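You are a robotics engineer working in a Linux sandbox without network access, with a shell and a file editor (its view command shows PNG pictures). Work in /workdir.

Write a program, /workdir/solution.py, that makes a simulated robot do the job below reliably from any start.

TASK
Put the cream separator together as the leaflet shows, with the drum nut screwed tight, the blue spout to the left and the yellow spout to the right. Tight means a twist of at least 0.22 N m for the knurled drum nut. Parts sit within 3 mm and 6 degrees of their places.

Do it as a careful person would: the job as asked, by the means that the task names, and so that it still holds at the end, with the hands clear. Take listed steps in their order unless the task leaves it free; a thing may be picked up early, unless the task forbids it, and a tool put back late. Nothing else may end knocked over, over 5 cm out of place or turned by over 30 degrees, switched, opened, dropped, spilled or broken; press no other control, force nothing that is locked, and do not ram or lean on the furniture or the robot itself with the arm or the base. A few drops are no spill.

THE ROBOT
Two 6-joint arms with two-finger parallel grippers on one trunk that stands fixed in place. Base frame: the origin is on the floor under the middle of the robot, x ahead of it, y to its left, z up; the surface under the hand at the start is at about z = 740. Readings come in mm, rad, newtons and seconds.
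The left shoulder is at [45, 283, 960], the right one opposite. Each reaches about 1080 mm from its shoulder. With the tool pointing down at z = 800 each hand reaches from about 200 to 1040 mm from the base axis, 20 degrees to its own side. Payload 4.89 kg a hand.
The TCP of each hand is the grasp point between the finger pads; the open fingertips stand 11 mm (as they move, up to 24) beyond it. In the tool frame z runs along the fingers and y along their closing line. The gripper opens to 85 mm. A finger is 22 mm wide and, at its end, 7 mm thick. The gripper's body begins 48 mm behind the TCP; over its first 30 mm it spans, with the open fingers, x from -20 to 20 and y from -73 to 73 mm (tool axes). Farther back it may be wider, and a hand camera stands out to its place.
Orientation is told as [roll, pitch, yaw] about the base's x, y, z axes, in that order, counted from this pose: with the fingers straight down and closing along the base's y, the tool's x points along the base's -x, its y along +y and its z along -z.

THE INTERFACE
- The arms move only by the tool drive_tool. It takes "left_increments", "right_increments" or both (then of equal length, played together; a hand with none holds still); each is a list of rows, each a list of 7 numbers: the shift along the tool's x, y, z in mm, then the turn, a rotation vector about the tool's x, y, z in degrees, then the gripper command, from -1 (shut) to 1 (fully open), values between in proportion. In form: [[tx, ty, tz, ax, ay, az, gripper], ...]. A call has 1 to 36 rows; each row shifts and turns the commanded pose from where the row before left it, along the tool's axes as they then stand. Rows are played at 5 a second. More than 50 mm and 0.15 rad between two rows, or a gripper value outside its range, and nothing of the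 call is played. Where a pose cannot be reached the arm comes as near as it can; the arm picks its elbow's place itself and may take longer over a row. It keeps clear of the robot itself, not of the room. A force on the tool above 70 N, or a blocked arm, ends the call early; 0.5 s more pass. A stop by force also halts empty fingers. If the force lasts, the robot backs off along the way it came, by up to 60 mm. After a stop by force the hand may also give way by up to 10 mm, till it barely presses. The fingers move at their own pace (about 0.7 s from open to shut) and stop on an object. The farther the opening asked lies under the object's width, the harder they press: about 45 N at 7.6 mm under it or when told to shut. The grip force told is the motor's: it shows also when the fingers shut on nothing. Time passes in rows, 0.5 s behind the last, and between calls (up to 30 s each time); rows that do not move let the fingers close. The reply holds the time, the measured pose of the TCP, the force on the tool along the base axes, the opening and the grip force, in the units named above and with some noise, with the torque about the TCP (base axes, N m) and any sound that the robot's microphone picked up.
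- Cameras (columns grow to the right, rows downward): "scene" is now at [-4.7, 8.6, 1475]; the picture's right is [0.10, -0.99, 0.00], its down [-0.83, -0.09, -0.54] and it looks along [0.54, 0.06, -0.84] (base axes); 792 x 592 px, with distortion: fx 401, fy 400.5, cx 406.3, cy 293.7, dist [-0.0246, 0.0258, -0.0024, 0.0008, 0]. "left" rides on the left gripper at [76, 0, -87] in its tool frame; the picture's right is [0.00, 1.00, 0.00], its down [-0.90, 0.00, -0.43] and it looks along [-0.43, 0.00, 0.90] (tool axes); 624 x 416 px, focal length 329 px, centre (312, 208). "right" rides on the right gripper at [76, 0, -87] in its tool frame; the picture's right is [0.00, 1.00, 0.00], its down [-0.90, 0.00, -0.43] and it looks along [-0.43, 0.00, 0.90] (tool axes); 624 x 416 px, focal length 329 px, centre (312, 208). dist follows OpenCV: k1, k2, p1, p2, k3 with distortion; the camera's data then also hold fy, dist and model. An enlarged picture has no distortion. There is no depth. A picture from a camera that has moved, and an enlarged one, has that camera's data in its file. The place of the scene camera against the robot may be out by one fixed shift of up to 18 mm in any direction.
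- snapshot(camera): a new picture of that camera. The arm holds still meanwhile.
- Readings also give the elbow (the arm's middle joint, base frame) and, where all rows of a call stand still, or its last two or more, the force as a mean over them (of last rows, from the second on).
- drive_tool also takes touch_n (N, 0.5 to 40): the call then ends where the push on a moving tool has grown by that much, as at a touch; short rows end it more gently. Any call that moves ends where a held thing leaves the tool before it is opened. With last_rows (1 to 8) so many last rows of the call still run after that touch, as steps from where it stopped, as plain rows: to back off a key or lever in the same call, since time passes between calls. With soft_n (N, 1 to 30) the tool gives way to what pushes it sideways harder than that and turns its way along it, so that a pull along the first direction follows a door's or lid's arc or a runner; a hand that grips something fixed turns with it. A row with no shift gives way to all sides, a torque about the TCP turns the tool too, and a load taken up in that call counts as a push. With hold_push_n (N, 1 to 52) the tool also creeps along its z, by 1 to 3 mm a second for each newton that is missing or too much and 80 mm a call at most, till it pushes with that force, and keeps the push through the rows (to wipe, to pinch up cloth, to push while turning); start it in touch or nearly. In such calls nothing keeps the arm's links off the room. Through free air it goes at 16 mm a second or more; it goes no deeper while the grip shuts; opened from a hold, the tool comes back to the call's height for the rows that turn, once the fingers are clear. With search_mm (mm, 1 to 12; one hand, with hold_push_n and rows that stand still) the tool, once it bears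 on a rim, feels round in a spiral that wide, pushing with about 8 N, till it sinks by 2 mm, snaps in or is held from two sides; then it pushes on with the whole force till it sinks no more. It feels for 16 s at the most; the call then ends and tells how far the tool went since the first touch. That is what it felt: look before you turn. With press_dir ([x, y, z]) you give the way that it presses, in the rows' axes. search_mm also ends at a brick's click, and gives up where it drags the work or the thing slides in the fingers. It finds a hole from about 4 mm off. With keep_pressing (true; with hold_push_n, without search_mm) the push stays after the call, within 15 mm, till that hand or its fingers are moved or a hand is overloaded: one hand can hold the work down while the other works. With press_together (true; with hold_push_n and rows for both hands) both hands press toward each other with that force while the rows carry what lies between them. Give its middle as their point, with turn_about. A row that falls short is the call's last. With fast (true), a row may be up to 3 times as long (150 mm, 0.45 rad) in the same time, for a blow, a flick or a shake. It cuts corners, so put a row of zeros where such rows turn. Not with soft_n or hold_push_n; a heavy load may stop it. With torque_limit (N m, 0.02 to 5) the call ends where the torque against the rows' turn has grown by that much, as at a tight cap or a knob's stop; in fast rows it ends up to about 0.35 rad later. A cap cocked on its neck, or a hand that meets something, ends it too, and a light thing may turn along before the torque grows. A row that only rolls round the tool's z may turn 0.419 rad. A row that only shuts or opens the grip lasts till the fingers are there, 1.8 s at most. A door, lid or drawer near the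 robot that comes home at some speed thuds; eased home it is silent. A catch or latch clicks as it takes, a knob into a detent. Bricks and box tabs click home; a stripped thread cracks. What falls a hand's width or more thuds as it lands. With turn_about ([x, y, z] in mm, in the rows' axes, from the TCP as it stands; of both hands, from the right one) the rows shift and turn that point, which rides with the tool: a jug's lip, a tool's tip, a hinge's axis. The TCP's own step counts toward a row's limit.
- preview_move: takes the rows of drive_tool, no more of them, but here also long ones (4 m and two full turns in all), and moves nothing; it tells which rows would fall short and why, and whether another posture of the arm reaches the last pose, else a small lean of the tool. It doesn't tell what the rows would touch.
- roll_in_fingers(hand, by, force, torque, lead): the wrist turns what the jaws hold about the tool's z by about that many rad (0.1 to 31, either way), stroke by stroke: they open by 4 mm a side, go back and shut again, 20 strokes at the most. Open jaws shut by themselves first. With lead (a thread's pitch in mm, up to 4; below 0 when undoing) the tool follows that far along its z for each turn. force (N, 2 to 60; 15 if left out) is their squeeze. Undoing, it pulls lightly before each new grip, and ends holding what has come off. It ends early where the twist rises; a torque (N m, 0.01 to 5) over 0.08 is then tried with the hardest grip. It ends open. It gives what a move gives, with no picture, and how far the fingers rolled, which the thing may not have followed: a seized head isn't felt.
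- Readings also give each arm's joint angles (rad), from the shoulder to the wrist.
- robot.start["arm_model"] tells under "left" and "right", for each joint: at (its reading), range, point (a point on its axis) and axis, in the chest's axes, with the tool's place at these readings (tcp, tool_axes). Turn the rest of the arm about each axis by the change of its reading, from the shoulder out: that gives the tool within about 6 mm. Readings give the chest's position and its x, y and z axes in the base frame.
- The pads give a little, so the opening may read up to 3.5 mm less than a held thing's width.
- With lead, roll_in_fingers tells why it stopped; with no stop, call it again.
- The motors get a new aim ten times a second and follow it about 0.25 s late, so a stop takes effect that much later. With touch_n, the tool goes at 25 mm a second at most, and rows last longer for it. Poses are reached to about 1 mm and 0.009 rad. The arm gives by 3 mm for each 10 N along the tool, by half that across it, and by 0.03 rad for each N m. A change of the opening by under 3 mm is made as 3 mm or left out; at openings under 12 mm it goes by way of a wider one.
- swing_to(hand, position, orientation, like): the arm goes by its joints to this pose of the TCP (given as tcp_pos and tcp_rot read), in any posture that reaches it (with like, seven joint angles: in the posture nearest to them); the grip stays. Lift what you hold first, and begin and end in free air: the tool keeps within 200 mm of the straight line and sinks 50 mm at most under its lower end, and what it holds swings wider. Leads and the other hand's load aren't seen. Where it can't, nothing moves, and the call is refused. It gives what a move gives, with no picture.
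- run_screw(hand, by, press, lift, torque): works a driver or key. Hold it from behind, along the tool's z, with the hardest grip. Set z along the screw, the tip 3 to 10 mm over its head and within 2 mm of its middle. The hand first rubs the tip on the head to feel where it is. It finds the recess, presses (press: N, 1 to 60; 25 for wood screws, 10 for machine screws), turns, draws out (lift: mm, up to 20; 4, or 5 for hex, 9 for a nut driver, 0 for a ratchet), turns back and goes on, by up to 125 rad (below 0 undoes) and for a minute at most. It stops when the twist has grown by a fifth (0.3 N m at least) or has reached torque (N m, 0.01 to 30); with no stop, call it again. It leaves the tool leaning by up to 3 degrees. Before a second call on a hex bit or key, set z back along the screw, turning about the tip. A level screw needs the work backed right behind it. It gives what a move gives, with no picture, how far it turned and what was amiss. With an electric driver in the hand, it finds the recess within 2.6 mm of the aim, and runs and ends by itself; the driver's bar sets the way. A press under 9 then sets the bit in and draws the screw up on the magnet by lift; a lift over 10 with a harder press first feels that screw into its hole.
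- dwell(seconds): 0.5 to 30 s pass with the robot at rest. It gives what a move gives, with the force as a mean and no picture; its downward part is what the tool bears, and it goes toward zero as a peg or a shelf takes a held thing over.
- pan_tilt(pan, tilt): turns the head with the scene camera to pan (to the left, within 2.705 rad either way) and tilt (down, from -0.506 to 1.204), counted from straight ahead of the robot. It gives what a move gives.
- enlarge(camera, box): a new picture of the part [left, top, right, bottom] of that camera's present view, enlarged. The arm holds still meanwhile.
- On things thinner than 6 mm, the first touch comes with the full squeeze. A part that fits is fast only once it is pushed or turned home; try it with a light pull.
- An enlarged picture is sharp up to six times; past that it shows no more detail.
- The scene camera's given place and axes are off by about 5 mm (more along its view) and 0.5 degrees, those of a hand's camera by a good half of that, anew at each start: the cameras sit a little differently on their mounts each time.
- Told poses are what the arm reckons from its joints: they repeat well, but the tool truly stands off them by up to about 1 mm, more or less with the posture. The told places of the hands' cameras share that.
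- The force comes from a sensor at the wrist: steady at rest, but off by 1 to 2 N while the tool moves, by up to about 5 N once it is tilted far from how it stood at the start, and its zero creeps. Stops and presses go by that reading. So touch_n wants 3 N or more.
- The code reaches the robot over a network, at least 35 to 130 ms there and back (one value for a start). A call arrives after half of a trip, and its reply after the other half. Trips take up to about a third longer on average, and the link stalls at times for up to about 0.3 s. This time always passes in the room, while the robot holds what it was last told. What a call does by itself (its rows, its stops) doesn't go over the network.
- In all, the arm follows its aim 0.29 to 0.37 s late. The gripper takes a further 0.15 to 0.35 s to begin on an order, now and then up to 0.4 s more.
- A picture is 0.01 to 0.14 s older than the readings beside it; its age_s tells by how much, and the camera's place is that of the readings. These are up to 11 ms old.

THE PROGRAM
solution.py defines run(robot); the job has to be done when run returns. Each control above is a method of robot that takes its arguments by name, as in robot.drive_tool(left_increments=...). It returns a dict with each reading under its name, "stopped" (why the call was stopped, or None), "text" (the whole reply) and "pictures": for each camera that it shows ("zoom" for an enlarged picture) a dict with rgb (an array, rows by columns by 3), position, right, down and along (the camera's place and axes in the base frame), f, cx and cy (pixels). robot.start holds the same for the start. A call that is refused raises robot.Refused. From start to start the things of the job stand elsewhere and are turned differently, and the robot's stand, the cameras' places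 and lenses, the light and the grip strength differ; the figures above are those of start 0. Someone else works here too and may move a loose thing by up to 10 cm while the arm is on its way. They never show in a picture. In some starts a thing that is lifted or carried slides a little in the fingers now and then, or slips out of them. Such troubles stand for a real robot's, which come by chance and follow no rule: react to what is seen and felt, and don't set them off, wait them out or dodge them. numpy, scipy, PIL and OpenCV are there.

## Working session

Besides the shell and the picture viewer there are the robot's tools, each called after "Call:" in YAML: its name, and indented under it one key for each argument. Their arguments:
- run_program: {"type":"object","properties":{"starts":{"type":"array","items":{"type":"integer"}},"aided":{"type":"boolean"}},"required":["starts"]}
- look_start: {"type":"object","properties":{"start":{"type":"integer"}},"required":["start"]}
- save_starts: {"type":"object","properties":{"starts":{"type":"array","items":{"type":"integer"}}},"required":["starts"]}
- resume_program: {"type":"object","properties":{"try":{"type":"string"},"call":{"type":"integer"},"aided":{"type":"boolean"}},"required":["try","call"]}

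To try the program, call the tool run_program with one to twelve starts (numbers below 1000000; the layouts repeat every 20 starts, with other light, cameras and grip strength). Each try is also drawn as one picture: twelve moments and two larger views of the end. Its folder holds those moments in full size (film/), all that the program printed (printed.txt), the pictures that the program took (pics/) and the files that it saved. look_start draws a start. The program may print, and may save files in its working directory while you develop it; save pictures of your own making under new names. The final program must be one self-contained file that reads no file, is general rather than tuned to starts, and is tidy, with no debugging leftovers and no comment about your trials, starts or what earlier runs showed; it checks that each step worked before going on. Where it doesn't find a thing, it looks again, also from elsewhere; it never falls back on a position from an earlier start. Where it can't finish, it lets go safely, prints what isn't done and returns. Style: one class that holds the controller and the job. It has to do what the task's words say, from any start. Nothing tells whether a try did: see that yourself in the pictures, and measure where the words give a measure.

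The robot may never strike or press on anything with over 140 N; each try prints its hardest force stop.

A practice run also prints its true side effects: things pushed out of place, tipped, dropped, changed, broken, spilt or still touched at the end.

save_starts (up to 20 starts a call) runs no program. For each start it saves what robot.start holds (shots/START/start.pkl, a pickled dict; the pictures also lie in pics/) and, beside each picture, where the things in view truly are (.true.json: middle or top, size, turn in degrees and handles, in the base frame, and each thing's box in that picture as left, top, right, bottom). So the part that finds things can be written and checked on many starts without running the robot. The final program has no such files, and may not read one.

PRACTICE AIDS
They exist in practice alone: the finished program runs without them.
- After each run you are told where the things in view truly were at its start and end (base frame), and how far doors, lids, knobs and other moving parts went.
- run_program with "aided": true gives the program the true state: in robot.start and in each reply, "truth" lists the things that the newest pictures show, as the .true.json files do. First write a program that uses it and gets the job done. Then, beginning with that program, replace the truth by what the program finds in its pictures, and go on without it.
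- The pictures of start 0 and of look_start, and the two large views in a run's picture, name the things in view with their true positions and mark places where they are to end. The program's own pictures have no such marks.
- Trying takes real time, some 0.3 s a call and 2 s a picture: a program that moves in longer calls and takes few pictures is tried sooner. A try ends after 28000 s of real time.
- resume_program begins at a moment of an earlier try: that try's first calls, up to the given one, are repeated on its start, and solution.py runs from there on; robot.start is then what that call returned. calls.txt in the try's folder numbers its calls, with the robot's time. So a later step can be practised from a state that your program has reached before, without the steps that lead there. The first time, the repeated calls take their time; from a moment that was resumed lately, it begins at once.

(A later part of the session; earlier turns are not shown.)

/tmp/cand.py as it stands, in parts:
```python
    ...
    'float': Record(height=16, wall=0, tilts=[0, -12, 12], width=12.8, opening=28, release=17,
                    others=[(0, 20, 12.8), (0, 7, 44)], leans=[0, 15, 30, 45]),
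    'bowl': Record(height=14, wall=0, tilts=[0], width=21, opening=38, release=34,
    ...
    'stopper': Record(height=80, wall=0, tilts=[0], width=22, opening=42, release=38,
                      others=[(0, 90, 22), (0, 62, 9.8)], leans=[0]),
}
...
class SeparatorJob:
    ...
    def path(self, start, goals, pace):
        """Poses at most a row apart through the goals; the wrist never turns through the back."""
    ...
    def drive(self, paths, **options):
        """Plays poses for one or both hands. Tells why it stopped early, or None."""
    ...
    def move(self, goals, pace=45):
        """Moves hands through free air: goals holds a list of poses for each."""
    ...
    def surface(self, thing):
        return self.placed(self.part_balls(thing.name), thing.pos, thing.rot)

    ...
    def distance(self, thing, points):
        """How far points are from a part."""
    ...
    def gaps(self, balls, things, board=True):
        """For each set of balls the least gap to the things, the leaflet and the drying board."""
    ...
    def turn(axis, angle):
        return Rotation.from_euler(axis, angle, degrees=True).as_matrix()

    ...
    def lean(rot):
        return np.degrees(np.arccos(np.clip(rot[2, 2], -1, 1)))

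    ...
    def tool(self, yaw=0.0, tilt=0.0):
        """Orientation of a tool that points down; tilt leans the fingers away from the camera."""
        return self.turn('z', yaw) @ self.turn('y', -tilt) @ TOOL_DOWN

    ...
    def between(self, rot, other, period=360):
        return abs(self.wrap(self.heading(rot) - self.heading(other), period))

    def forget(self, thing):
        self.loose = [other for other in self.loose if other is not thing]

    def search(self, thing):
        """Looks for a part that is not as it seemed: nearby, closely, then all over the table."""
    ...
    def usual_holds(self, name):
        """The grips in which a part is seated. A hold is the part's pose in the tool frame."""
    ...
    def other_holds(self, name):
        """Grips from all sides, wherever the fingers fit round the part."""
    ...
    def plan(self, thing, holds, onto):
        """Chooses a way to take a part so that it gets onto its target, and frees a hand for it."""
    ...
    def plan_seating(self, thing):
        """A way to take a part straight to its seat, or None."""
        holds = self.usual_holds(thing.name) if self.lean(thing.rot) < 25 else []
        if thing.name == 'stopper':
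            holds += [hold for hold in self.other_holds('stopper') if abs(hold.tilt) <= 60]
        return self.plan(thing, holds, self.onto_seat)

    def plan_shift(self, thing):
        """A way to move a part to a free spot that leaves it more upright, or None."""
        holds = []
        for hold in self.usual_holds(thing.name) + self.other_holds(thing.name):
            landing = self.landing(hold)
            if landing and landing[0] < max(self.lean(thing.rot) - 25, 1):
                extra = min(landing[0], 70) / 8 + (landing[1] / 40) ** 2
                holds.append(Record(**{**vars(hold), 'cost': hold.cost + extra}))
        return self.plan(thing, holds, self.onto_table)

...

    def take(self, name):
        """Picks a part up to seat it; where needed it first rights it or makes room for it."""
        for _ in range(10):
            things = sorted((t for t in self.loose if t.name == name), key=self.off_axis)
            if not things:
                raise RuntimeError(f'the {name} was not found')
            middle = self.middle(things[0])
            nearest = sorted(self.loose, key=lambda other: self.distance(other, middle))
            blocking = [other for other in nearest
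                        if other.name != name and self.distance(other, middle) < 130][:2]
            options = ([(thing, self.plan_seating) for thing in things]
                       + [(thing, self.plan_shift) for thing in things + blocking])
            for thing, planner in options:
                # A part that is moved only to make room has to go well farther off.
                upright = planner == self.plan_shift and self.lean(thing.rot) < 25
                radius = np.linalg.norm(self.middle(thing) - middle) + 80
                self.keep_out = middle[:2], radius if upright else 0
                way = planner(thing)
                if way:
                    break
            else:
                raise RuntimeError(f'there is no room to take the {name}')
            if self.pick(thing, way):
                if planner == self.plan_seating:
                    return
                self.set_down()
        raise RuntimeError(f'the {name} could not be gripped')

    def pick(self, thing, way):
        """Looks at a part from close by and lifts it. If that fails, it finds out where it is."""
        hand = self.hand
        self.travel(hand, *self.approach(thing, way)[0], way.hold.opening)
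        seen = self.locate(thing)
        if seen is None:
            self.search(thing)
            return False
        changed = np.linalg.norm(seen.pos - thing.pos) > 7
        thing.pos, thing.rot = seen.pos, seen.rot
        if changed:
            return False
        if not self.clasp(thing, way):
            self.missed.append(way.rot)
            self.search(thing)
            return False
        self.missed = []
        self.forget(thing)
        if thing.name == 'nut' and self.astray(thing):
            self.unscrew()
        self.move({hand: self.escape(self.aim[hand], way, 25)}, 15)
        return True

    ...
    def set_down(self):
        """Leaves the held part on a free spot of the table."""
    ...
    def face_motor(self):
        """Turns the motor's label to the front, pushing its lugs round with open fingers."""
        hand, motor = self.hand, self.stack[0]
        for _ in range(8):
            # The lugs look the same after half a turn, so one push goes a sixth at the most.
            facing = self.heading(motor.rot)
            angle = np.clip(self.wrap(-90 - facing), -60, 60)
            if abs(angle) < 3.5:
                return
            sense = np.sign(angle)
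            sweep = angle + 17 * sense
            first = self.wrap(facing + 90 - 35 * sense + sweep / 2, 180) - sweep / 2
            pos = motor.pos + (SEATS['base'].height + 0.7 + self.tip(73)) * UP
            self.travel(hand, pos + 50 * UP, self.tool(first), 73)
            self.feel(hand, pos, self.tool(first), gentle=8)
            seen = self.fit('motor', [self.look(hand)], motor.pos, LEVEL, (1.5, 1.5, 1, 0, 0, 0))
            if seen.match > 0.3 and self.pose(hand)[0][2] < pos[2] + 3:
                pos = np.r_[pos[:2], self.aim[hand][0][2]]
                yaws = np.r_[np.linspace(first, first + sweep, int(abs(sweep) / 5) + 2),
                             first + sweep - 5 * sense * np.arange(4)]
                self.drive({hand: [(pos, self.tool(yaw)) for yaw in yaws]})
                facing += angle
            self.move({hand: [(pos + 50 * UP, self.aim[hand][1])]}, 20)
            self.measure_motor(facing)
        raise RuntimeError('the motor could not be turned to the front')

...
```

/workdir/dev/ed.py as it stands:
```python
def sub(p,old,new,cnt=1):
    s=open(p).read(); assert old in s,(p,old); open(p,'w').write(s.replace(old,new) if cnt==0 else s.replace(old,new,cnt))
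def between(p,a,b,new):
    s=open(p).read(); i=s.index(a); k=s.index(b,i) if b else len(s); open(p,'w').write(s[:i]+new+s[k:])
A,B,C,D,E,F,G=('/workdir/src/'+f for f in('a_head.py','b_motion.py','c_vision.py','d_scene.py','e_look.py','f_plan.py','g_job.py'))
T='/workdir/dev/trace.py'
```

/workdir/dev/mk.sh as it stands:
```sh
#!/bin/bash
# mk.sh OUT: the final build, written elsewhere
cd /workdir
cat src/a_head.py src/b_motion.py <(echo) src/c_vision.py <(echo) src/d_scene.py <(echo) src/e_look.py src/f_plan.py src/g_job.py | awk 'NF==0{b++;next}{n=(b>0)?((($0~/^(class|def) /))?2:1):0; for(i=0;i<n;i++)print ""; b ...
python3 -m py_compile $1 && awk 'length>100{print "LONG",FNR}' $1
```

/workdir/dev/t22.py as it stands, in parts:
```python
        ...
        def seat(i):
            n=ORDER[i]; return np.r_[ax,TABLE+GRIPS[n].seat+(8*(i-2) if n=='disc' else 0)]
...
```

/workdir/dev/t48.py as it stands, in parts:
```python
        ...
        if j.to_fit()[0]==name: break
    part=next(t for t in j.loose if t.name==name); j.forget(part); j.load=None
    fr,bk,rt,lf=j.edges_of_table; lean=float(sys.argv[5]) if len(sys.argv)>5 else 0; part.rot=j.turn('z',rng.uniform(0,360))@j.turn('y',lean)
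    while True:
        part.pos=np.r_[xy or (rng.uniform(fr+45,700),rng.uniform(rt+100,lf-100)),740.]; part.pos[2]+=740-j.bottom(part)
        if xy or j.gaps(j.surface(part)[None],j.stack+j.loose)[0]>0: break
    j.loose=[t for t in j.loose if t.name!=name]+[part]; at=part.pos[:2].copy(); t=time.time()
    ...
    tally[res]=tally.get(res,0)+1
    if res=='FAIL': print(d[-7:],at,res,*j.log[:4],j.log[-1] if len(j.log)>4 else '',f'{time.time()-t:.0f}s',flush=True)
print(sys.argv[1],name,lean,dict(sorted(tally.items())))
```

Call:
resume_program:
  try: "049_start1051"
  call: 63
  aided: true

```text
start 1051: the program ran to its end; ended at 385 s after 140 calls; force stops 0; side effects: none; picture: runs/054_start1051/film.png
truly, at the start (base frame, mm): separator motor middle [452.0, 115.0, 792.0], turned 175.0 degrees; drum base middle [336.0, -54.0, 799.0], turned -93.0 degrees; rubber seal middle [293.0, 132.0, 759.0], turned -88.0 degrees; cone disc middle [486.0, -23.0, 753.0], turned -82.0 degrees; cone disc middle [458.0, -102.0, 753.0], turned 96.0 degrees; cone disc middle [455.0, -180.0, 753.0], turned -90.0 degrees; cone disc middle [608.0, 79.0, 753.0], turned -141.0 degrees; cone disc middle [588.0, -54.0, 753.0], turned -153.0 degrees; cone disc middle [624.0, -166.0, 753.0], turned -85.0 degrees; parting disc middle [548.0, -308.0, 755.0], turned 36.0 degrees; drum hood middle [445.0, -267.0, 786.0], turned -86.0 degrees; skim milk spout middle [409.0, 531.0, 777.0], turned 105.0 degrees; cream spout middle [306.0, -220.0, 763.0], turned -96.0 degrees; float chamber middle [489.0, 291.0, 771.0], turned -92.0 degrees; float middle [366.0, 315.0, 752.0], turned -91.0 degrees; milk bowl middle [630.0, 526.0, 781.0], turned -160.0 degrees
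truly, at the end (base frame, mm): separator motor middle [453.0, 117.0, 792.0], turned -127.0 degrees; drum base middle [336.0, -54.0, 799.0], turned -93.0 degrees; rubber seal middle [293.0, 132.0, 759.0], turned -88.0 degrees; cone disc middle [486.0, -23.0, 753.0], turned -82.0 degrees; cone disc middle [458.0, -102.0, 753.0], turned 96.0 degrees; cone disc middle [455.0, -180.0, 753.0], turned -90.0 degrees; cone disc middle [608.0, 79.0, 753.0], turned -141.0 degrees; cone disc middle [588.0, -54.0, 753.0], turned -153.0 degrees; cone disc middle [624.0, -166.0, 753.0], turned -85.0 degrees; parting disc middle [548.0, -308.0, 755.0], turned 36.0 degrees; drum hood middle [445.0, -267.0, 786.0], turned -86.0 degrees; skim milk spout middle [409.0, 531.0, 777.0], turned 105.0 degrees; cream spout middle [306.0, -220.0, 763.0], turned -96.0 degrees; float chamber middle [489.0, 291.0, 771.0], turned -92.0 degrees; float middle [366.0, 315.0, 752.0], turned -91.0 degrees; milk bowl middle [630.0, 526.0, 781.0], turned -160.0 degrees
A 1 -32.8 [452.1, 114.2, 829.5] free
A -1 -10.6 [452.4, 114.8, 831.0] stopped in row 13 (left hand): the force on the tool changed by as much as 
B 1 -33.2 [453.2, 114.6, 831.3] free
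B -1 -3.2 [452.4, 115.6, 830.0] stopped in row 12 (left hand): the force on the tool changed by as much as 
A 1 -52.2 [452.1, 115.8, 831.1] stopped in row 8 (left hand): the force on the tool changed by as much as w
A -1 -2.4 [452.1, 116.1, 831.0] stopped in row 12 (left hand): the force on the tool changed by as much as 
B 1 -32.9 [452.2, 116.1, 831.1] free
B -1 -4.8 [452.6, 116.7, 830.5] stopped in row 12 (left hand): the force on the tool changed by as much as 
A 1 -46.1 [452.4, 116.0, 831.1] stopped in row 9 (left hand): the force on the tool changed by as much as w
A -1 16.2 [452.5, 116.4, 831.4] stopped in row 8 (left hand): the force on the tool changed by as much as w
B 1 -42.4 [452.2, 115.8, 831.5] stopped in row 10 (left hand): the force on the tool changed by as much as 
B -1 3.8 [452.9, 116.0, 830.9] stopped in row 11 (left hand): the force on the tool changed by as much as 
A 1 -28.8 [452.9, 115.8, 830.8] stopped in row 13 (left hand): the force on the tool changed by as much as 
A -1 -2.8 [453.5, 116.5, 830.2] stopped in row 12 (left hand): the force on the tool changed by as much as 
B 1 -51.0 [452.8, 116.7, 830.4] stopped in row 8 (left hand): the force on the tool changed by as much as w
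B -1 -3.0 [453.0, 116.3, 831.0] free
A 1 -45.8 [453.0, 116.2, 830.2] stopped in row 9 (left hand): the force on the tool changed by as much as w
A -1 -3.6 [453.5, 116.6, 830.6] stopped in row 12 (left hand): the force on the tool changed by as much as 
B 1 -33.1 [453.5, 116.5, 830.7] free
B -1 2.2 [454.3, 116.9, 830.8] stopped in row 11 (left hand): the force on the tool changed by as much as 
A 1 -47.7 [454.2, 117.0, 830.6] stopped in row 9 (left hand): the force on the tool changed by as much as w
A -1 17.4 [453.2, 116.6, 829.7] stopped in row 7 (left hand): the force on the tool changed by as much as w
B 1 -39.1 [452.8, 116.3, 829.9] stopped in row 11 (left hand): the force on the tool changed by as much as 
B -1 -5.9 [453.3, 117.0, 831.0] stopped in row 13 (left hand): the force on the tool changed by as much as
```

```bash
cd /workdir; cat > solution.py <<'E'
import numpy as np
def run(robot):
    r=robot.start if 'left_tcp_rot' in robot.start else robot.dwell(seconds=0.5)
    home=np.array(r['left_tcp_pos']); g=73/42.5-1
    def go(yaws,rises,shift=(0,0),**k):
        nonlocal r
        now=np.degrees(r['left_tcp_rot'][2]); z=r['left_tcp_pos'][2]-home[2]
        rows=[[0,0,-float(dz),0,0,-float(d),g] for d,dz in zip(np.diff(np.r_[now,yaws]),np.diff(np.r_[z,rises]))]
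        c,s=np.cos(np.radians(now)),np.sin(np.radians(now))
        rows[0][:2]=[float(-(c*shift[0]+s*shift[1])),float(-s*shift[0]+c*shift[1])]
        r=robot.drive_tool(left_increments=rows,**k); return r['stopped']
    tally={}
    for i in range(48):
        count=(12,27,53)[i//2%3]; sense=1 if i%2==0 else -1; limit=(20,35)[i//6%2]
        first,last=(-71,-18) if sense>0 else (35,-18)
        now=np.degrees(r['left_tcp_rot'][2]); n=int(abs(first-now)/8)+2
        go([now]*3,[4,8,12]); go(np.linspace(now,first,n),[12]*n)
        m=next((t['centre'] for t in robot.snapshot(camera='left').get('truth') or [] if 'motor' in t['name']),None)
        go([first]*5,[8,4,2,0,0],np.array(m[:2])-r['left_tcp_pos'][:2] if m else (0,0)); go([first],[0])
        push=np.linspace(first,last,count)[-36:]
        if count>36: go(np.linspace(first,push[0]-sense,4),np.zeros(4)) 
        s=go(push,np.zeros(len(push)),touch_n=limit)
        tally.setdefault((count,limit),[]).append(int(bool(s)))
        now=np.degrees(r['left_tcp_rot'][2]); n=int(abs(last-now)/2)+2
        go(np.r_[np.linspace(now,last,n),last,last-3*sense,last-8*sense,last-15*sense],np.r_[np.zeros(n+1),2,2,2])
    print(tally)
E
```

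```text
(no output)
```

Call:
resume_program:
  try: "049_start1051"
  call: 63
  aided: true

```text
start 1051: the program ran to its end; ended at 829 s after 352 calls; force stops 2, the hardest at 70 N; side effects: none; picture: runs/055_start1051/film.png
truly, at the start (base frame, mm): separator motor middle [452.0, 115.0, 792.0], turned 175.0 degrees; drum base middle [336.0, -54.0, 799.0], turned -93.0 degrees; rubber seal middle [293.0, 132.0, 759.0], turned -88.0 degrees; cone disc middle [486.0, -23.0, 753.0], turned -82.0 degrees; cone disc middle [458.0, -102.0, 753.0], turned 96.0 degrees; cone disc middle [455.0, -180.0, 753.0], turned -90.0 degrees; cone disc middle [608.0, 79.0, 753.0], turned -141.0 degrees; cone disc middle [588.0, -54.0, 753.0], turned -153.0 degrees; cone disc middle [624.0, -166.0, 753.0], turned -85.0 degrees; parting disc middle [548.0, -308.0, 755.0], turned 36.0 degrees; drum hood middle [445.0, -267.0, 786.0], turned -86.0 degrees; skim milk spout middle [409.0, 531.0, 777.0], turned 105.0 degrees; cream spout middle [306.0, -220.0, 763.0], turned -96.0 degrees; float chamber middle [489.0, 291.0, 771.0], turned -92.0 degrees; float middle [366.0, 315.0, 752.0], turned -91.0 degrees; milk bowl middle [630.0, 526.0, 781.0], turned -160.0 degrees
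truly, at the end (base frame, mm): separator motor middle [449.0, 124.0, 792.0], turned -127.0 degrees; drum base middle [336.0, -54.0, 799.0], turned -93.0 degrees; rubber seal middle [293.0, 132.0, 759.0], turned -88.0 degrees; cone disc middle [486.0, -23.0, 753.0], turned -82.0 degrees; cone disc middle [458.0, -102.0, 753.0], turned 96.0 degrees; cone disc middle [455.0, -180.0, 753.0], turned -90.0 degrees; cone disc middle [608.0, 79.0, 753.0], turned -141.0 degrees; cone disc middle [588.0, -54.0, 753.0], turned -153.0 degrees; cone disc middle [624.0, -166.0, 753.0], turned -85.0 degrees; parting disc middle [548.0, -308.0, 755.0], turned 36.0 degrees; drum hood middle [445.0, -267.0, 786.0], turned -86.0 degrees; skim milk spout middle [409.0, 531.0, 777.0], turned 105.0 degrees; cream spout middle [306.0, -220.0, 763.0], turned -96.0 degrees; float chamber middle [489.0, 291.0, 771.0], turned -92.0 degrees; float middle [366.0, 315.0, 752.0], turned -91.0 degrees; milk bowl middle [630.0, 526.0, 781.0], turned -160.0 degrees
{(12, 20): [1, 1, 1, 1, 1, 1, 1, 1], (27, 20): [0, 0, 0, 0, 0, 0, 0, 0], (53, 20): [0, 0, 0, 0, 0, 0, 0, 0], (12, 35): [0, 0, 0, 0, 0, 0, 0, 0], (27, 35): [0, 0, 0, 0, 0, 0, 0, 0], (53, 35): [0, 0, 0, 0, 0, 0, 0, 1]}
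```

```bash
cd /workdir; python3 - <<'E'
s=open('solution.py').read()
s=s.replace("r=robot.drive_tool(left_increments=rows,**k); return r['stopped']","""r=robot.drive_tool(left_increments=rows,**k)
        if r['stopped'] and 'as was asked' not in r['stopped'] or r['stopped'] and k.get('touch_n')==35: print(i,count,sense,'rows',len(rows),'yaws',round(yaws[0]),round(yaws[-1]),'rise',rises[0],rises[-1],'motor',m,'tcp',r['left_tcp_pos'],round(np.degrees(r['left_tcp_rot'][2]),1),r['left_wrist_force'],r['left_moment'],r['stopped'][:70])
        return r['stopped']""")
s=s.replace("tally={}","tally={}; m=None; trail=[]").replace("        push=np","        trail.append(m and (round(m[0]-r['left_tcp_pos'][0],1),round(m[1]-r['left_tcp_pos'][1],1)))\n        push=np").replace("print(tally)","print(tally); print(trail[::4])")
open('solution.py','w').write(s)
E
python3 -m py_compile solution.py
```

```text
(no output)
```

Call:
resume_program:
  try: "049_start1051"
  call: 63
  aided: true

```text
start 1051: the program ran to its end; ended at 827 s after 352 calls; force stops 0; side effects: none; picture: runs/056_start1051/film.png
truly, at the start (base frame, mm): separator motor middle [452.0, 115.0, 792.0], turned 175.0 degrees; drum base middle [336.0, -54.0, 799.0], turned -93.0 degrees; rubber seal middle [293.0, 132.0, 759.0], turned -88.0 degrees; cone disc middle [486.0, -23.0, 753.0], turned -82.0 degrees; cone disc middle [458.0, -102.0, 753.0], turned 96.0 degrees; cone disc middle [455.0, -180.0, 753.0], turned -90.0 degrees; cone disc middle [608.0, 79.0, 753.0], turned -141.0 degrees; cone disc middle [588.0, -54.0, 753.0], turned -153.0 degrees; cone disc middle [624.0, -166.0, 753.0], turned -85.0 degrees; parting disc middle [548.0, -308.0, 755.0],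 turned 36.0 degrees; drum hood middle [445.0, -267.0, 786.0], turned -86.0 degrees; skim milk spout middle [409.0, 531.0, 777.0], turned 105.0 degrees; cream spout middle [306.0, -220.0, 763.0], turned -96.0 degrees; float chamber middle [489.0, 291.0, 771.0], turned -92.0 degrees; float middle [366.0, 315.0, 752.0], turned -91.0 degrees; milk bowl middle [630.0, 526.0, 781.0], turned -160.0 degrees
truly, at the end (base frame, mm): separator motor middle [456.0, 117.0, 792.0], turned -129.0 degrees; drum base middle [336.0, -54.0, 799.0], turned -93.0 degrees; rubber seal middle [293.0, 132.0, 759.0], turned -88.0 degrees; cone disc middle [486.0, -23.0, 753.0], turned -82.0 degrees; cone disc middle [458.0, -102.0, 753.0], turned 96.0 degrees; cone disc middle [455.0, -180.0, 753.0], turned -90.0 degrees; cone disc middle [608.0, 79.0, 753.0], turned -141.0 degrees; cone disc middle [588.0, -54.0, 753.0], turned -153.0 degrees; cone disc middle [624.0, -166.0, 753.0], turned -85.0 degrees; parting disc middle [548.0, -308.0, 755.0], turned 36.0 degrees; drum hood middle [445.0, -267.0, 786.0], turned -86.0 degrees; skim milk spout middle [409.0, 531.0, 777.0], turned 105.0 degrees; cream spout middle [306.0, -220.0, 763.0], turned -96.0 degrees; float chamber middle [489.0, 291.0, 771.0], turned -92.0 degrees; float middle [366.0, 315.0, 752.0], turned -91.0 degrees; milk bowl middle [630.0, 526.0, 781.0], turned -160.0 degrees
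{(12, 20): [1, 1, 1, 0, 1, 1, 1, 1], (27, 20): [0, 0, 0, 0, 0, 0, 0, 0], (53, 20): [0, 0, 0, 0, 0, 0, 0, 0], (12, 35): [0, 0, 0, 0, 0, 0, 0, 0], (27, 35): [0, 0, 0, 0, 0, 0, 0, 0], (53, 35): [0, 0, 0, 0, 0, 0, 0, 0]}
[(-0.1, 0.3), (0.4, 0.0), (0.2, 0.1), (0.6, -0.4), (-0.1, 0.0), (0.8, 0.2), (-0.6, -0.3), (0.2, 0.3), (-0.3, 0.1), (0.2, 0.2), (-0.4, -0.5), (0.1, -0.4)]
```

```bash
cd /workdir; cp final_048.py solution.py; python3 - <<'E'
import sys; sys.path.insert(0,'/workdir/dev')
from ed import *
sub(G,"""                yaws = np.r_[np.linspace(first, first + sweep, int(abs(sweep) / 5) + 2),
                             first + sweep - 5 * sense * np.arange(4)]
                self.drive({hand: [(pos, self.tool(yaw)) for yaw in yaws]})
""","""                yaws = np.linspace(first, first + sweep, int(abs(sweep) / 2.3) + 2)
                self.drive({hand: [(pos, self.tool(yaw)) for yaw in yaws]}, touch_n=35)
                self.move({hand: [(pos, self.turn('z', -12 * sense) @ self.aim[hand][1])]})
""")
s=open('dev/t48.py').read()
s=s.replace("""    part=next(t for t in j.loose if t.name==name); j.forget(part); j.load=None
""","""    part=next(t for t in j.loose if t.name==name); j.forget(part); j.load=None; home=part.pos[:2].copy()
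    if len(j.board)==2: b=np.array(j.board); u=(b[1]-b[0])/np.linalg.norm(b[1]-b[0]); mid=b[0]+32*u
""")
s=s.replace("""np.r_[xy or (rng.uniform(fr+45,700),rng.uniform(rt+100,lf-100)),740.]""","""np.r_[xy or home+rng.uniform(0,.8)*(j.stack[0].pos[:2]-home)+rng.normal(0,35,2),740.]""")
s=s.replace("""        if xy or j.gaps(j.surface(part)[None],j.stack+j.loose)[0]>0: break""","""        q=j.surface(part)[:,:2]-mid; onboard=((abs(q@u)<80)&(abs(q@[-u[1],u[0]])<36)).any()
        if xy or j.gaps(j.surface(part)[None],j.stack+j.loose,False)[0]>0 and not onboard and part.pos[0]>fr+30: break""")
s=s.replace("print(d[-7:],at,res,","print(d[-7:],at,'motor',round(np.linalg.norm(at-j.stack[0].pos[:2])),'board',round(j.gaps(j.surface(part)[None],[])[0]),res,")
open('dev/t49.py','w').write(s)
E
dev/mk.sh /tmp/cand.py
cat > dev/dry.sh <<'E'
cd /workdir; export OMP_NUM_THREADS=1 OPENBLAS_NUM_THREADS=1
run(){ for spec in "$@"; do set -- $spec; timeout 250 python3 dev/t49.py $P "${1/_/ }" 4 30 $2 2>&1 | cut -c1-170; done; }
run "base 0" "base 90" "seal 0" "disc 0" "disc 117" "parting_disc 117" "hood 90" "blue_spout 0" > /tmp/a.txt &
run "nut 0" "nut 90" "chamber 123" "float 0" "float 90" "stopper 90" "hood 0" "yellow_spout 0" > /tmp/b.txt; wait; cat /tmp/a.txt /tmp/b.txt
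E
P=/tmp/cand.py bash dev/dry.sh | sed 's/there is no room to take the/noroom/'
```

```text
/tmp/cand.py base 0.0 {'ok0': 30}
/tmp/cand.py base 90.0 {'ok1': 30}
start22 [400.  84.] motor 149 board 15 FAIL float[397. 156.]->[655. 210.]t0 disc[451. -63.]->[ 475. -330.]t0 noroom seal  7s
start38 [382. 134.] motor 164 board 4 FAIL noroom seal  3s
/tmp/cand.py seal 0.0 {'FAIL': 2, 'ok0': 19, 'ok1': 8, 'ok2': 2}
/tmp/cand.py disc 0.0 {'ok0': 30}
/tmp/cand.py disc 117.0 {'ok1': 30}
start33 [ 587. -305.] motor 469 board 48 FAIL noroom parting disc  0s
/tmp/cand.py parting disc 117.0 {'FAIL': 1, 'ok1': 29}
/tmp/cand.py hood 90.0 {'ok1': 30}
/tmp/cand.py blue spout 0.0 {'ok0': 30}
/tmp/cand.py nut 0.0 {'ok0': 20, 'ok1': 10}
start31 [387.  44.] motor 95 board 54 FAIL noroom nut  0s
start32 [458. 132.] motor 108 board 45 FAIL float[479. 272.]->[500. -90.]t0 noroom nut  1s
start20 [312. 138.] motor 162 board -8 FAIL stopp[279. 263.]->[ 490. -140.]t0 noroom nut  1s
art1024 [459. 174.] motor 109 board 8 FAIL float[492. 286.]->[465. -10.]t0 noroom nut  1s
/tmp/cand.py nut 90.0 {'FAIL': 4, 'ok1': 26}
start37 [569. 284.] motor 138 board 111 FAIL float[479. 305.]->[475. 455.]t12 noroom chamber  3s
art1024 [585. 337.] motor 185 board 92 FAIL float[492. 286.]->[465.  30.]t0 noroom chamber  2s
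start39 [494. 297.] motor 149 board 117 FAIL float[656. 328.]->[460. -25.]t0 noroom chamber  2s
start34 [624. 185.] motor 153 board 80 FAIL noroom chamber  1s
art1024 [578. 300.] motor 148 board 90 FAIL float[492. 286.]->[465. 450.]t0 noroom chamber  4s
art1024 [574. 310.] motor 158 board 81 FAIL float[492. 286.]->[465. 490.]t0 noroom chamber  6s
start31 [450. 263.] motor 150 board 48 FAIL float[365. 315.]->[470. 435.]t0 noroom chamber  1s
start38 [515. 334.] motor 189 board 9 FAIL stopp[404. 315.]->[465. 515.]t0 noroom chamber  2s
start24 [588. 302.] motor 151 board 114 FAIL float[492. 285.]->[460. 440.]t0 noroom chamber  1s
start36 [605. 222.] motor 141 board 109 FAIL float[698. 235.]->[465. 360.]t0 noroom chamber  1s
start39 [501. 306.] motor 159 board 109 FAIL float[656. 328.]->[480. -25.]t0 noroom chamber  1s
start20 [413. 220.] motor 133 board 49 FAIL noroom chamber  1s
start34 [579. 207.] motor 165 board 42 FAIL stopp[425. 180.]->[450. 390.]t0 noroom chamber  1s
start39 [515. 320.] motor 176 board 119 FAIL noroom chamber  0s
start33 [405. 294.] motor 157 board 10 FAIL stopp[308. 310.]->[475. -90.]t0 noroom chamber  1s
start22 [488. 275.] motor 188 board 79 FAIL float[397. 156.]->[475. -50.]t0 noroom chamber  1s
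/tmp/cand.py chamber 123.0 {'FAIL': 16, 'ok1': 14}
start37 [500. 276.] motor 125 board 80 FAIL noroom float  1s
art1024 [539. 264.] motor 114 board 88 FAIL noroom float  1s
start35 [452. 233.] motor 134 board 67 FAIL noroom float  1s
start32 [528. 249.] motor 113 board 77 FAIL noroom float  1s
/tmp/cand.py float 0.0 {'FAIL': 4, 'ok0': 24, 'ok1': 1, 'ok2': 1}
art1024 [539. 264.] motor 114 board 99 FAIL noroom float  0s
start35 [452. 233.] motor 134 board 74 FAIL noroom float  1s
start32 [528. 249.] motor 113 board 77 FAIL noroom float  1s
art1024 [515. 250.] motor 110 board 62 FAIL noroom float  0s
/tmp/cand.py float 90.0 {'FAIL': 4, 'ok1': 25, 'ok2': 1}
start37 [440. 247.] motor 127 board 11 FAIL noroom stopper  0s
art1024 [453. 291.] motor 178 board 19 FAIL noroom stopper  0s
art1024 [502. 227.] motor 98 board 15 FAIL noroom stopper  1s
start22 [376. 244.] motor 227 board 3 FAIL noroom stopper  0s
start33 [415. 309.] motor 169 board 54 FAIL noroom stopper  0s
start35 [368. 186.] motor 133 board 25 FAIL noroom stopper  0s
start38 [481. 271.] motor 139 board -11 FAIL noroom stopper  0s
start35 [362. 161.] motor 124 board 12 FAIL noroom stopper  0s
start36 [446. 188.] motor 148 board 1 FAIL noroom stopper  0s
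start39 [400. 241.] motor 115 board 12 FAIL noroom stopper  0s
start35 [402. 206.] motor 126 board -7 FAIL noroom stopper  0s
start20 [365. 286.] motor 214 board -7 FAIL noroom stopper  0s
start39 [456. 284.] motor 134 board 118 FAIL noroom stopper  0s
start38 [351. 288.] motor 240 board -3 FAIL noroom stopper  0s
/tmp/cand.py stopper 90.0 {'FAIL': 14, 'ok0': 14, 'ok1': 2}
/tmp/cand.py hood 0.0 {'ok0': 30}
/tmp/cand.py yellow spout 0.0 {'ok0': 30}
```

```bash
cd /workdir
python3 - <<'E'
import glob,re,collections
n=collections.Counter()
for f in sorted(glob.glob('/workdir/runs/0[2-4][0-9]_*/log.txt')):
    if int(f.split('/')[3][:3]) in (21,22,23,25,26,39,40,41,42,35): continue
    L=open(f).read().split('\n'); cur=None; at=None
    for i,l in enumerate(L):
        m=re.search(r'===== install (.*)',l)
        if m: cur=m.group(1)
        m=re.search(r'locate  -> <[a-z ]+ \[ *([-\d.]+) +([-\d.]+)',l)
        if m: at=tuple(map(float,m.groups()))
        if 'left the tool' in l and 'STOP' in l:
            nxt=next((re.search(r'\[<'+cur+r' \[ *([-\d.]+) +([-\d.]+) +([-\d.]+) *\] h\S+ l([\d.]+)',x) for x in L[i:] if 'plan_' in x and '<'+cur in x),None)
            if nxt:
                x,y,z,le=map(float,nxt.groups()); n[cur]+=1
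                print(f"{cur}:{((x-at[0])**2+(y-at[1])**2)**.5:.0f}mm/l{le:.0f}",end='  ')
print(); print(n)
E
```

```text
disc:48mm/l0  disc:156mm/l0  disc:28mm/l0  disc:91mm/l0  nut:51mm/l0  disc:195mm/l0  hood:16mm/l0  blue spout:2mm/l0  seal:26mm/l0  seal:5mm/l0  hood:71mm/l0  float:6mm/l0  bowl:2mm/l0  nut:60mm/l0  yellow spout:88mm/l0  seal:21mm/l0  parting disc:197mm/l0  yellow spout:73mm/l0  disc:283mm/l0  bowl:1mm/l0  bowl:105mm/l0  bowl:58mm/l0  nut:13mm/l0  bowl:114mm/l0  bowl:185mm/l0  
Counter({'disc': 6, 'bowl': 6, 'nut': 3, 'seal': 3, 'hood': 2, 'yellow spout': 2, 'blue spout': 1, 'float': 1, 'parting disc': 1})
```

```bash
cd /workdir; python3 - <<'E'
import sys; sys.path.insert(0,'/workdir/dev')
from ed import *
sub(A,"others=[(0, 20, 12.8), (0, 7, 44)], leans=[0, 15, 30, 45]),","others=[(0, 20, 12.8), (0, 7, 44)], leans=[0, 15, 30, 45, 90]),")
sub(A,"others=[(0, 90, 22), (0, 62, 9.8)], leans=[0]),","others=[(0, 90, 22), (0, 62, 9.8), (0, 42, 9.8)], leans=[0, 90]),")
between(F,"    def plan_shift(self, thing):",None,'''    def plan_shift(self, thing, gain):
        """A way to move a part to a free spot that takes at least gain off its lean, or None."""
        holds = []
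        for hold in self.usual_holds(thing.name) + self.other_holds(thing.name):
            landing = self.landing(hold)
            if landing and landing[0] < max(self.lean(thing.rot) - gain, 1):
                extra = min(landing[0], 70) / 8 + (landing[1] / 40) ** 2
                holds.append(Record(**{**vars(hold), 'cost': hold.cost + extra}))
        return self.plan(thing, holds, self.onto_table)
''')
between(G,"    def take(self, name):","    def pick(",'''    def choose(self, name):
        """Plans the next grip: the part for it, the way, and whether that leads to the seat."""
        things = sorted((t for t in self.loose if t.name == name), key=self.off_axis)
        if not things:
            raise RuntimeError(f'the {name} was not found')
        middle = self.middle(things[0])
        self.keep_out = middle[:2], 0
        for thing in things:
            if way := self.plan_seating(thing):
                return thing, way, True
        for thing in things:
            if way := self.lean(thing.rot) > 25 and self.plan_shift(thing, 25):
                return thing, way, False
        # A part that is moved only to make room has to go well farther off.
        near = [t for t in self.loose if t.name != name and self.distance(t, middle) < 130]
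        for thing in things + sorted(near, key=lambda t: self.distance(t, middle))[:3]:
            self.keep_out = middle[:2], np.linalg.norm(self.middle(thing) - middle) + 80
            if way := self.plan_shift(thing, -15):
                return thing, way, False
        raise RuntimeError(f'there is no room to take the {name}')

    def take(self, name):
        """Picks a part up to seat it; where needed it first rights it or makes room for it."""
        for _ in range(10):
            thing, way, to_seat = self.choose(name)
            if self.pick(thing, way):
                if to_seat:
                    return
                self.set_down()
        raise RuntimeError(f'the {name} could not be gripped')

''')
E
dev/mk.sh /tmp/cand.py; P=/tmp/cand.py bash dev/dry.sh | sed 's/there is no room to take the/noroom/'
```

```text
/tmp/cand.py base 0.0 {'ok0': 30}
/tmp/cand.py base 90.0 {'ok1': 30}
start22 [400.  84.] motor 149 board 15 FAIL float[397. 156.]->[655. 210.]t0 disc[451. -63.]->[ 475. -330.]t0 noroom seal  8s
start38 [382. 134.] motor 164 board 4 FAIL noroom seal  4s
/tmp/cand.py seal 0.0 {'FAIL': 2, 'ok0': 19, 'ok1': 8, 'ok2': 2}
/tmp/cand.py disc 0.0 {'ok0': 30}
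/tmp/cand.py disc 117.0 {'ok1': 30}
/tmp/cand.py parting disc 117.0 {'ok1': 29, 'ok2': 1}
/tmp/cand.py hood 90.0 {'ok1': 30}
/tmp/cand.py blue spout 0.0 {'ok0': 30}
/tmp/cand.py nut 0.0 {'ok0': 20, 'ok1': 10}
start31 [387.  44.] motor 95 board 54 FAIL noroom nut  1s
start20 [312. 138.] motor 162 board -8 FAIL stopp[279. 263.]->[ 490. -140.]t0 noroom nut  2s
art1024 [459. 174.] motor 109 board 8 FAIL float[492. 286.]->[465. -10.]t0 noroom nut  2s
/tmp/cand.py nut 90.0 {'FAIL': 3, 'ok1': 26, 'ok2': 1}
start37 [569. 284.] motor 138 board 111 FAIL float[479. 305.]->[475. 455.]t12 noroom chamber  7s
art1024 [585. 337.] motor 185 board 92 FAIL float[492. 286.]->[465.  30.]t0 noroom chamber  4s
start39 [494. 297.] motor 149 board 117 FAIL float[656. 328.]->[460. -25.]t0 noroom chamber  4s
start34 [624. 185.] motor 153 board 80 FAIL noroom chamber  1s
art1024 [578. 300.] motor 148 board 90 FAIL float[492. 286.]->[465. 450.]t0 noroom chamber  9s
art1024 [574. 310.] motor 158 board 81 FAIL float[492. 286.]->[465. 490.]t0 noroom chamber  11s
start31 [450. 263.] motor 150 board 48 FAIL float[365. 315.]->[470. 435.]t0 noroom chamber  3s
start38 [515. 334.] motor 189 board 9 FAIL stopp[404. 315.]->[465. 515.]t0 noroom chamber  3s
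start24 [588. 302.] motor 151 board 114 FAIL float[492. 285.]->[460. 440.]t0 noroom chamber  3s
start36 [605. 222.] motor 141 board 109 FAIL float[698. 235.]->[465. 360.]t0 noroom chamber  1s
start39 [501. 306.] motor 159 board 109 FAIL float[656. 328.]->[480. -25.]t0 noroom chamber  2s
start20 [413. 220.] motor 133 board 49 FAIL noroom chamber  2s
start34 [579. 207.] motor 165 board 42 FAIL stopp[425. 180.]->[450. 390.]t0 noroom chamber  2s
start39 [515. 320.] motor 176 board 119 FAIL noroom chamber  1s
start33 [405. 294.] motor 157 board 10 FAIL stopp[308. 310.]->[475. -90.]t0 noroom chamber  2s
start22 [488. 275.] motor 188 board 79 FAIL float[397. 156.]->[475. -50.]t0 noroom chamber  1s
/tmp/cand.py chamber 123.0 {'FAIL': 16, 'ok1': 14}
start37 [500. 276.] motor 125 board 80 FAIL noroom float  1s
art1024 [539. 264.] motor 114 board 88 FAIL noroom float  1s
start35 [452. 233.] motor 134 board 67 FAIL noroom float  2s
start32 [528. 249.] motor 113 board 77 FAIL noroom float  1s
/tmp/cand.py float 0.0 {'FAIL': 4, 'ok0': 24, 'ok1': 1, 'ok2': 1}
art1024 [539. 264.] motor 114 board 99 FAIL noroom float  1s
start35 [452. 233.] motor 134 board 74 FAIL noroom float  2s
start32 [528. 249.] motor 113 board 77 FAIL noroom float  2s
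/tmp/cand.py float 90.0 {'FAIL': 3, 'ok1': 25, 'ok2': 2}
start37 [440. 247.] motor 127 board 11 FAIL noroom stopper  1s
art1024 [502. 227.] motor 98 board 15 FAIL noroom stopper  2s
start22 [376. 244.] motor 227 board 3 FAIL noroom stopper  1s
start38 [481. 271.] motor 139 board -11 FAIL noroom stopper  1s
start35 [362. 161.] motor 124 board 12 FAIL noroom stopper  1s
start36 [446. 188.] motor 148 board 1 FAIL noroom stopper  1s
start35 [402. 206.] motor 126 board -7 FAIL noroom stopper  1s
start20 [365. 286.] motor 214 board -7 FAIL noroom stopper  1s
start39 [456. 284.] motor 134 board 118 FAIL noroom stopper  1s
start38 [351. 288.] motor 240 board -3 FAIL noroom stopper  1s
/tmp/cand.py stopper 90.0 {'FAIL': 10, 'ok0': 14, 'ok1': 6}
/tmp/cand.py hood 0.0 {'ok0': 30}
/tmp/cand.py yellow spout 0.0 {'ok0': 30}
```

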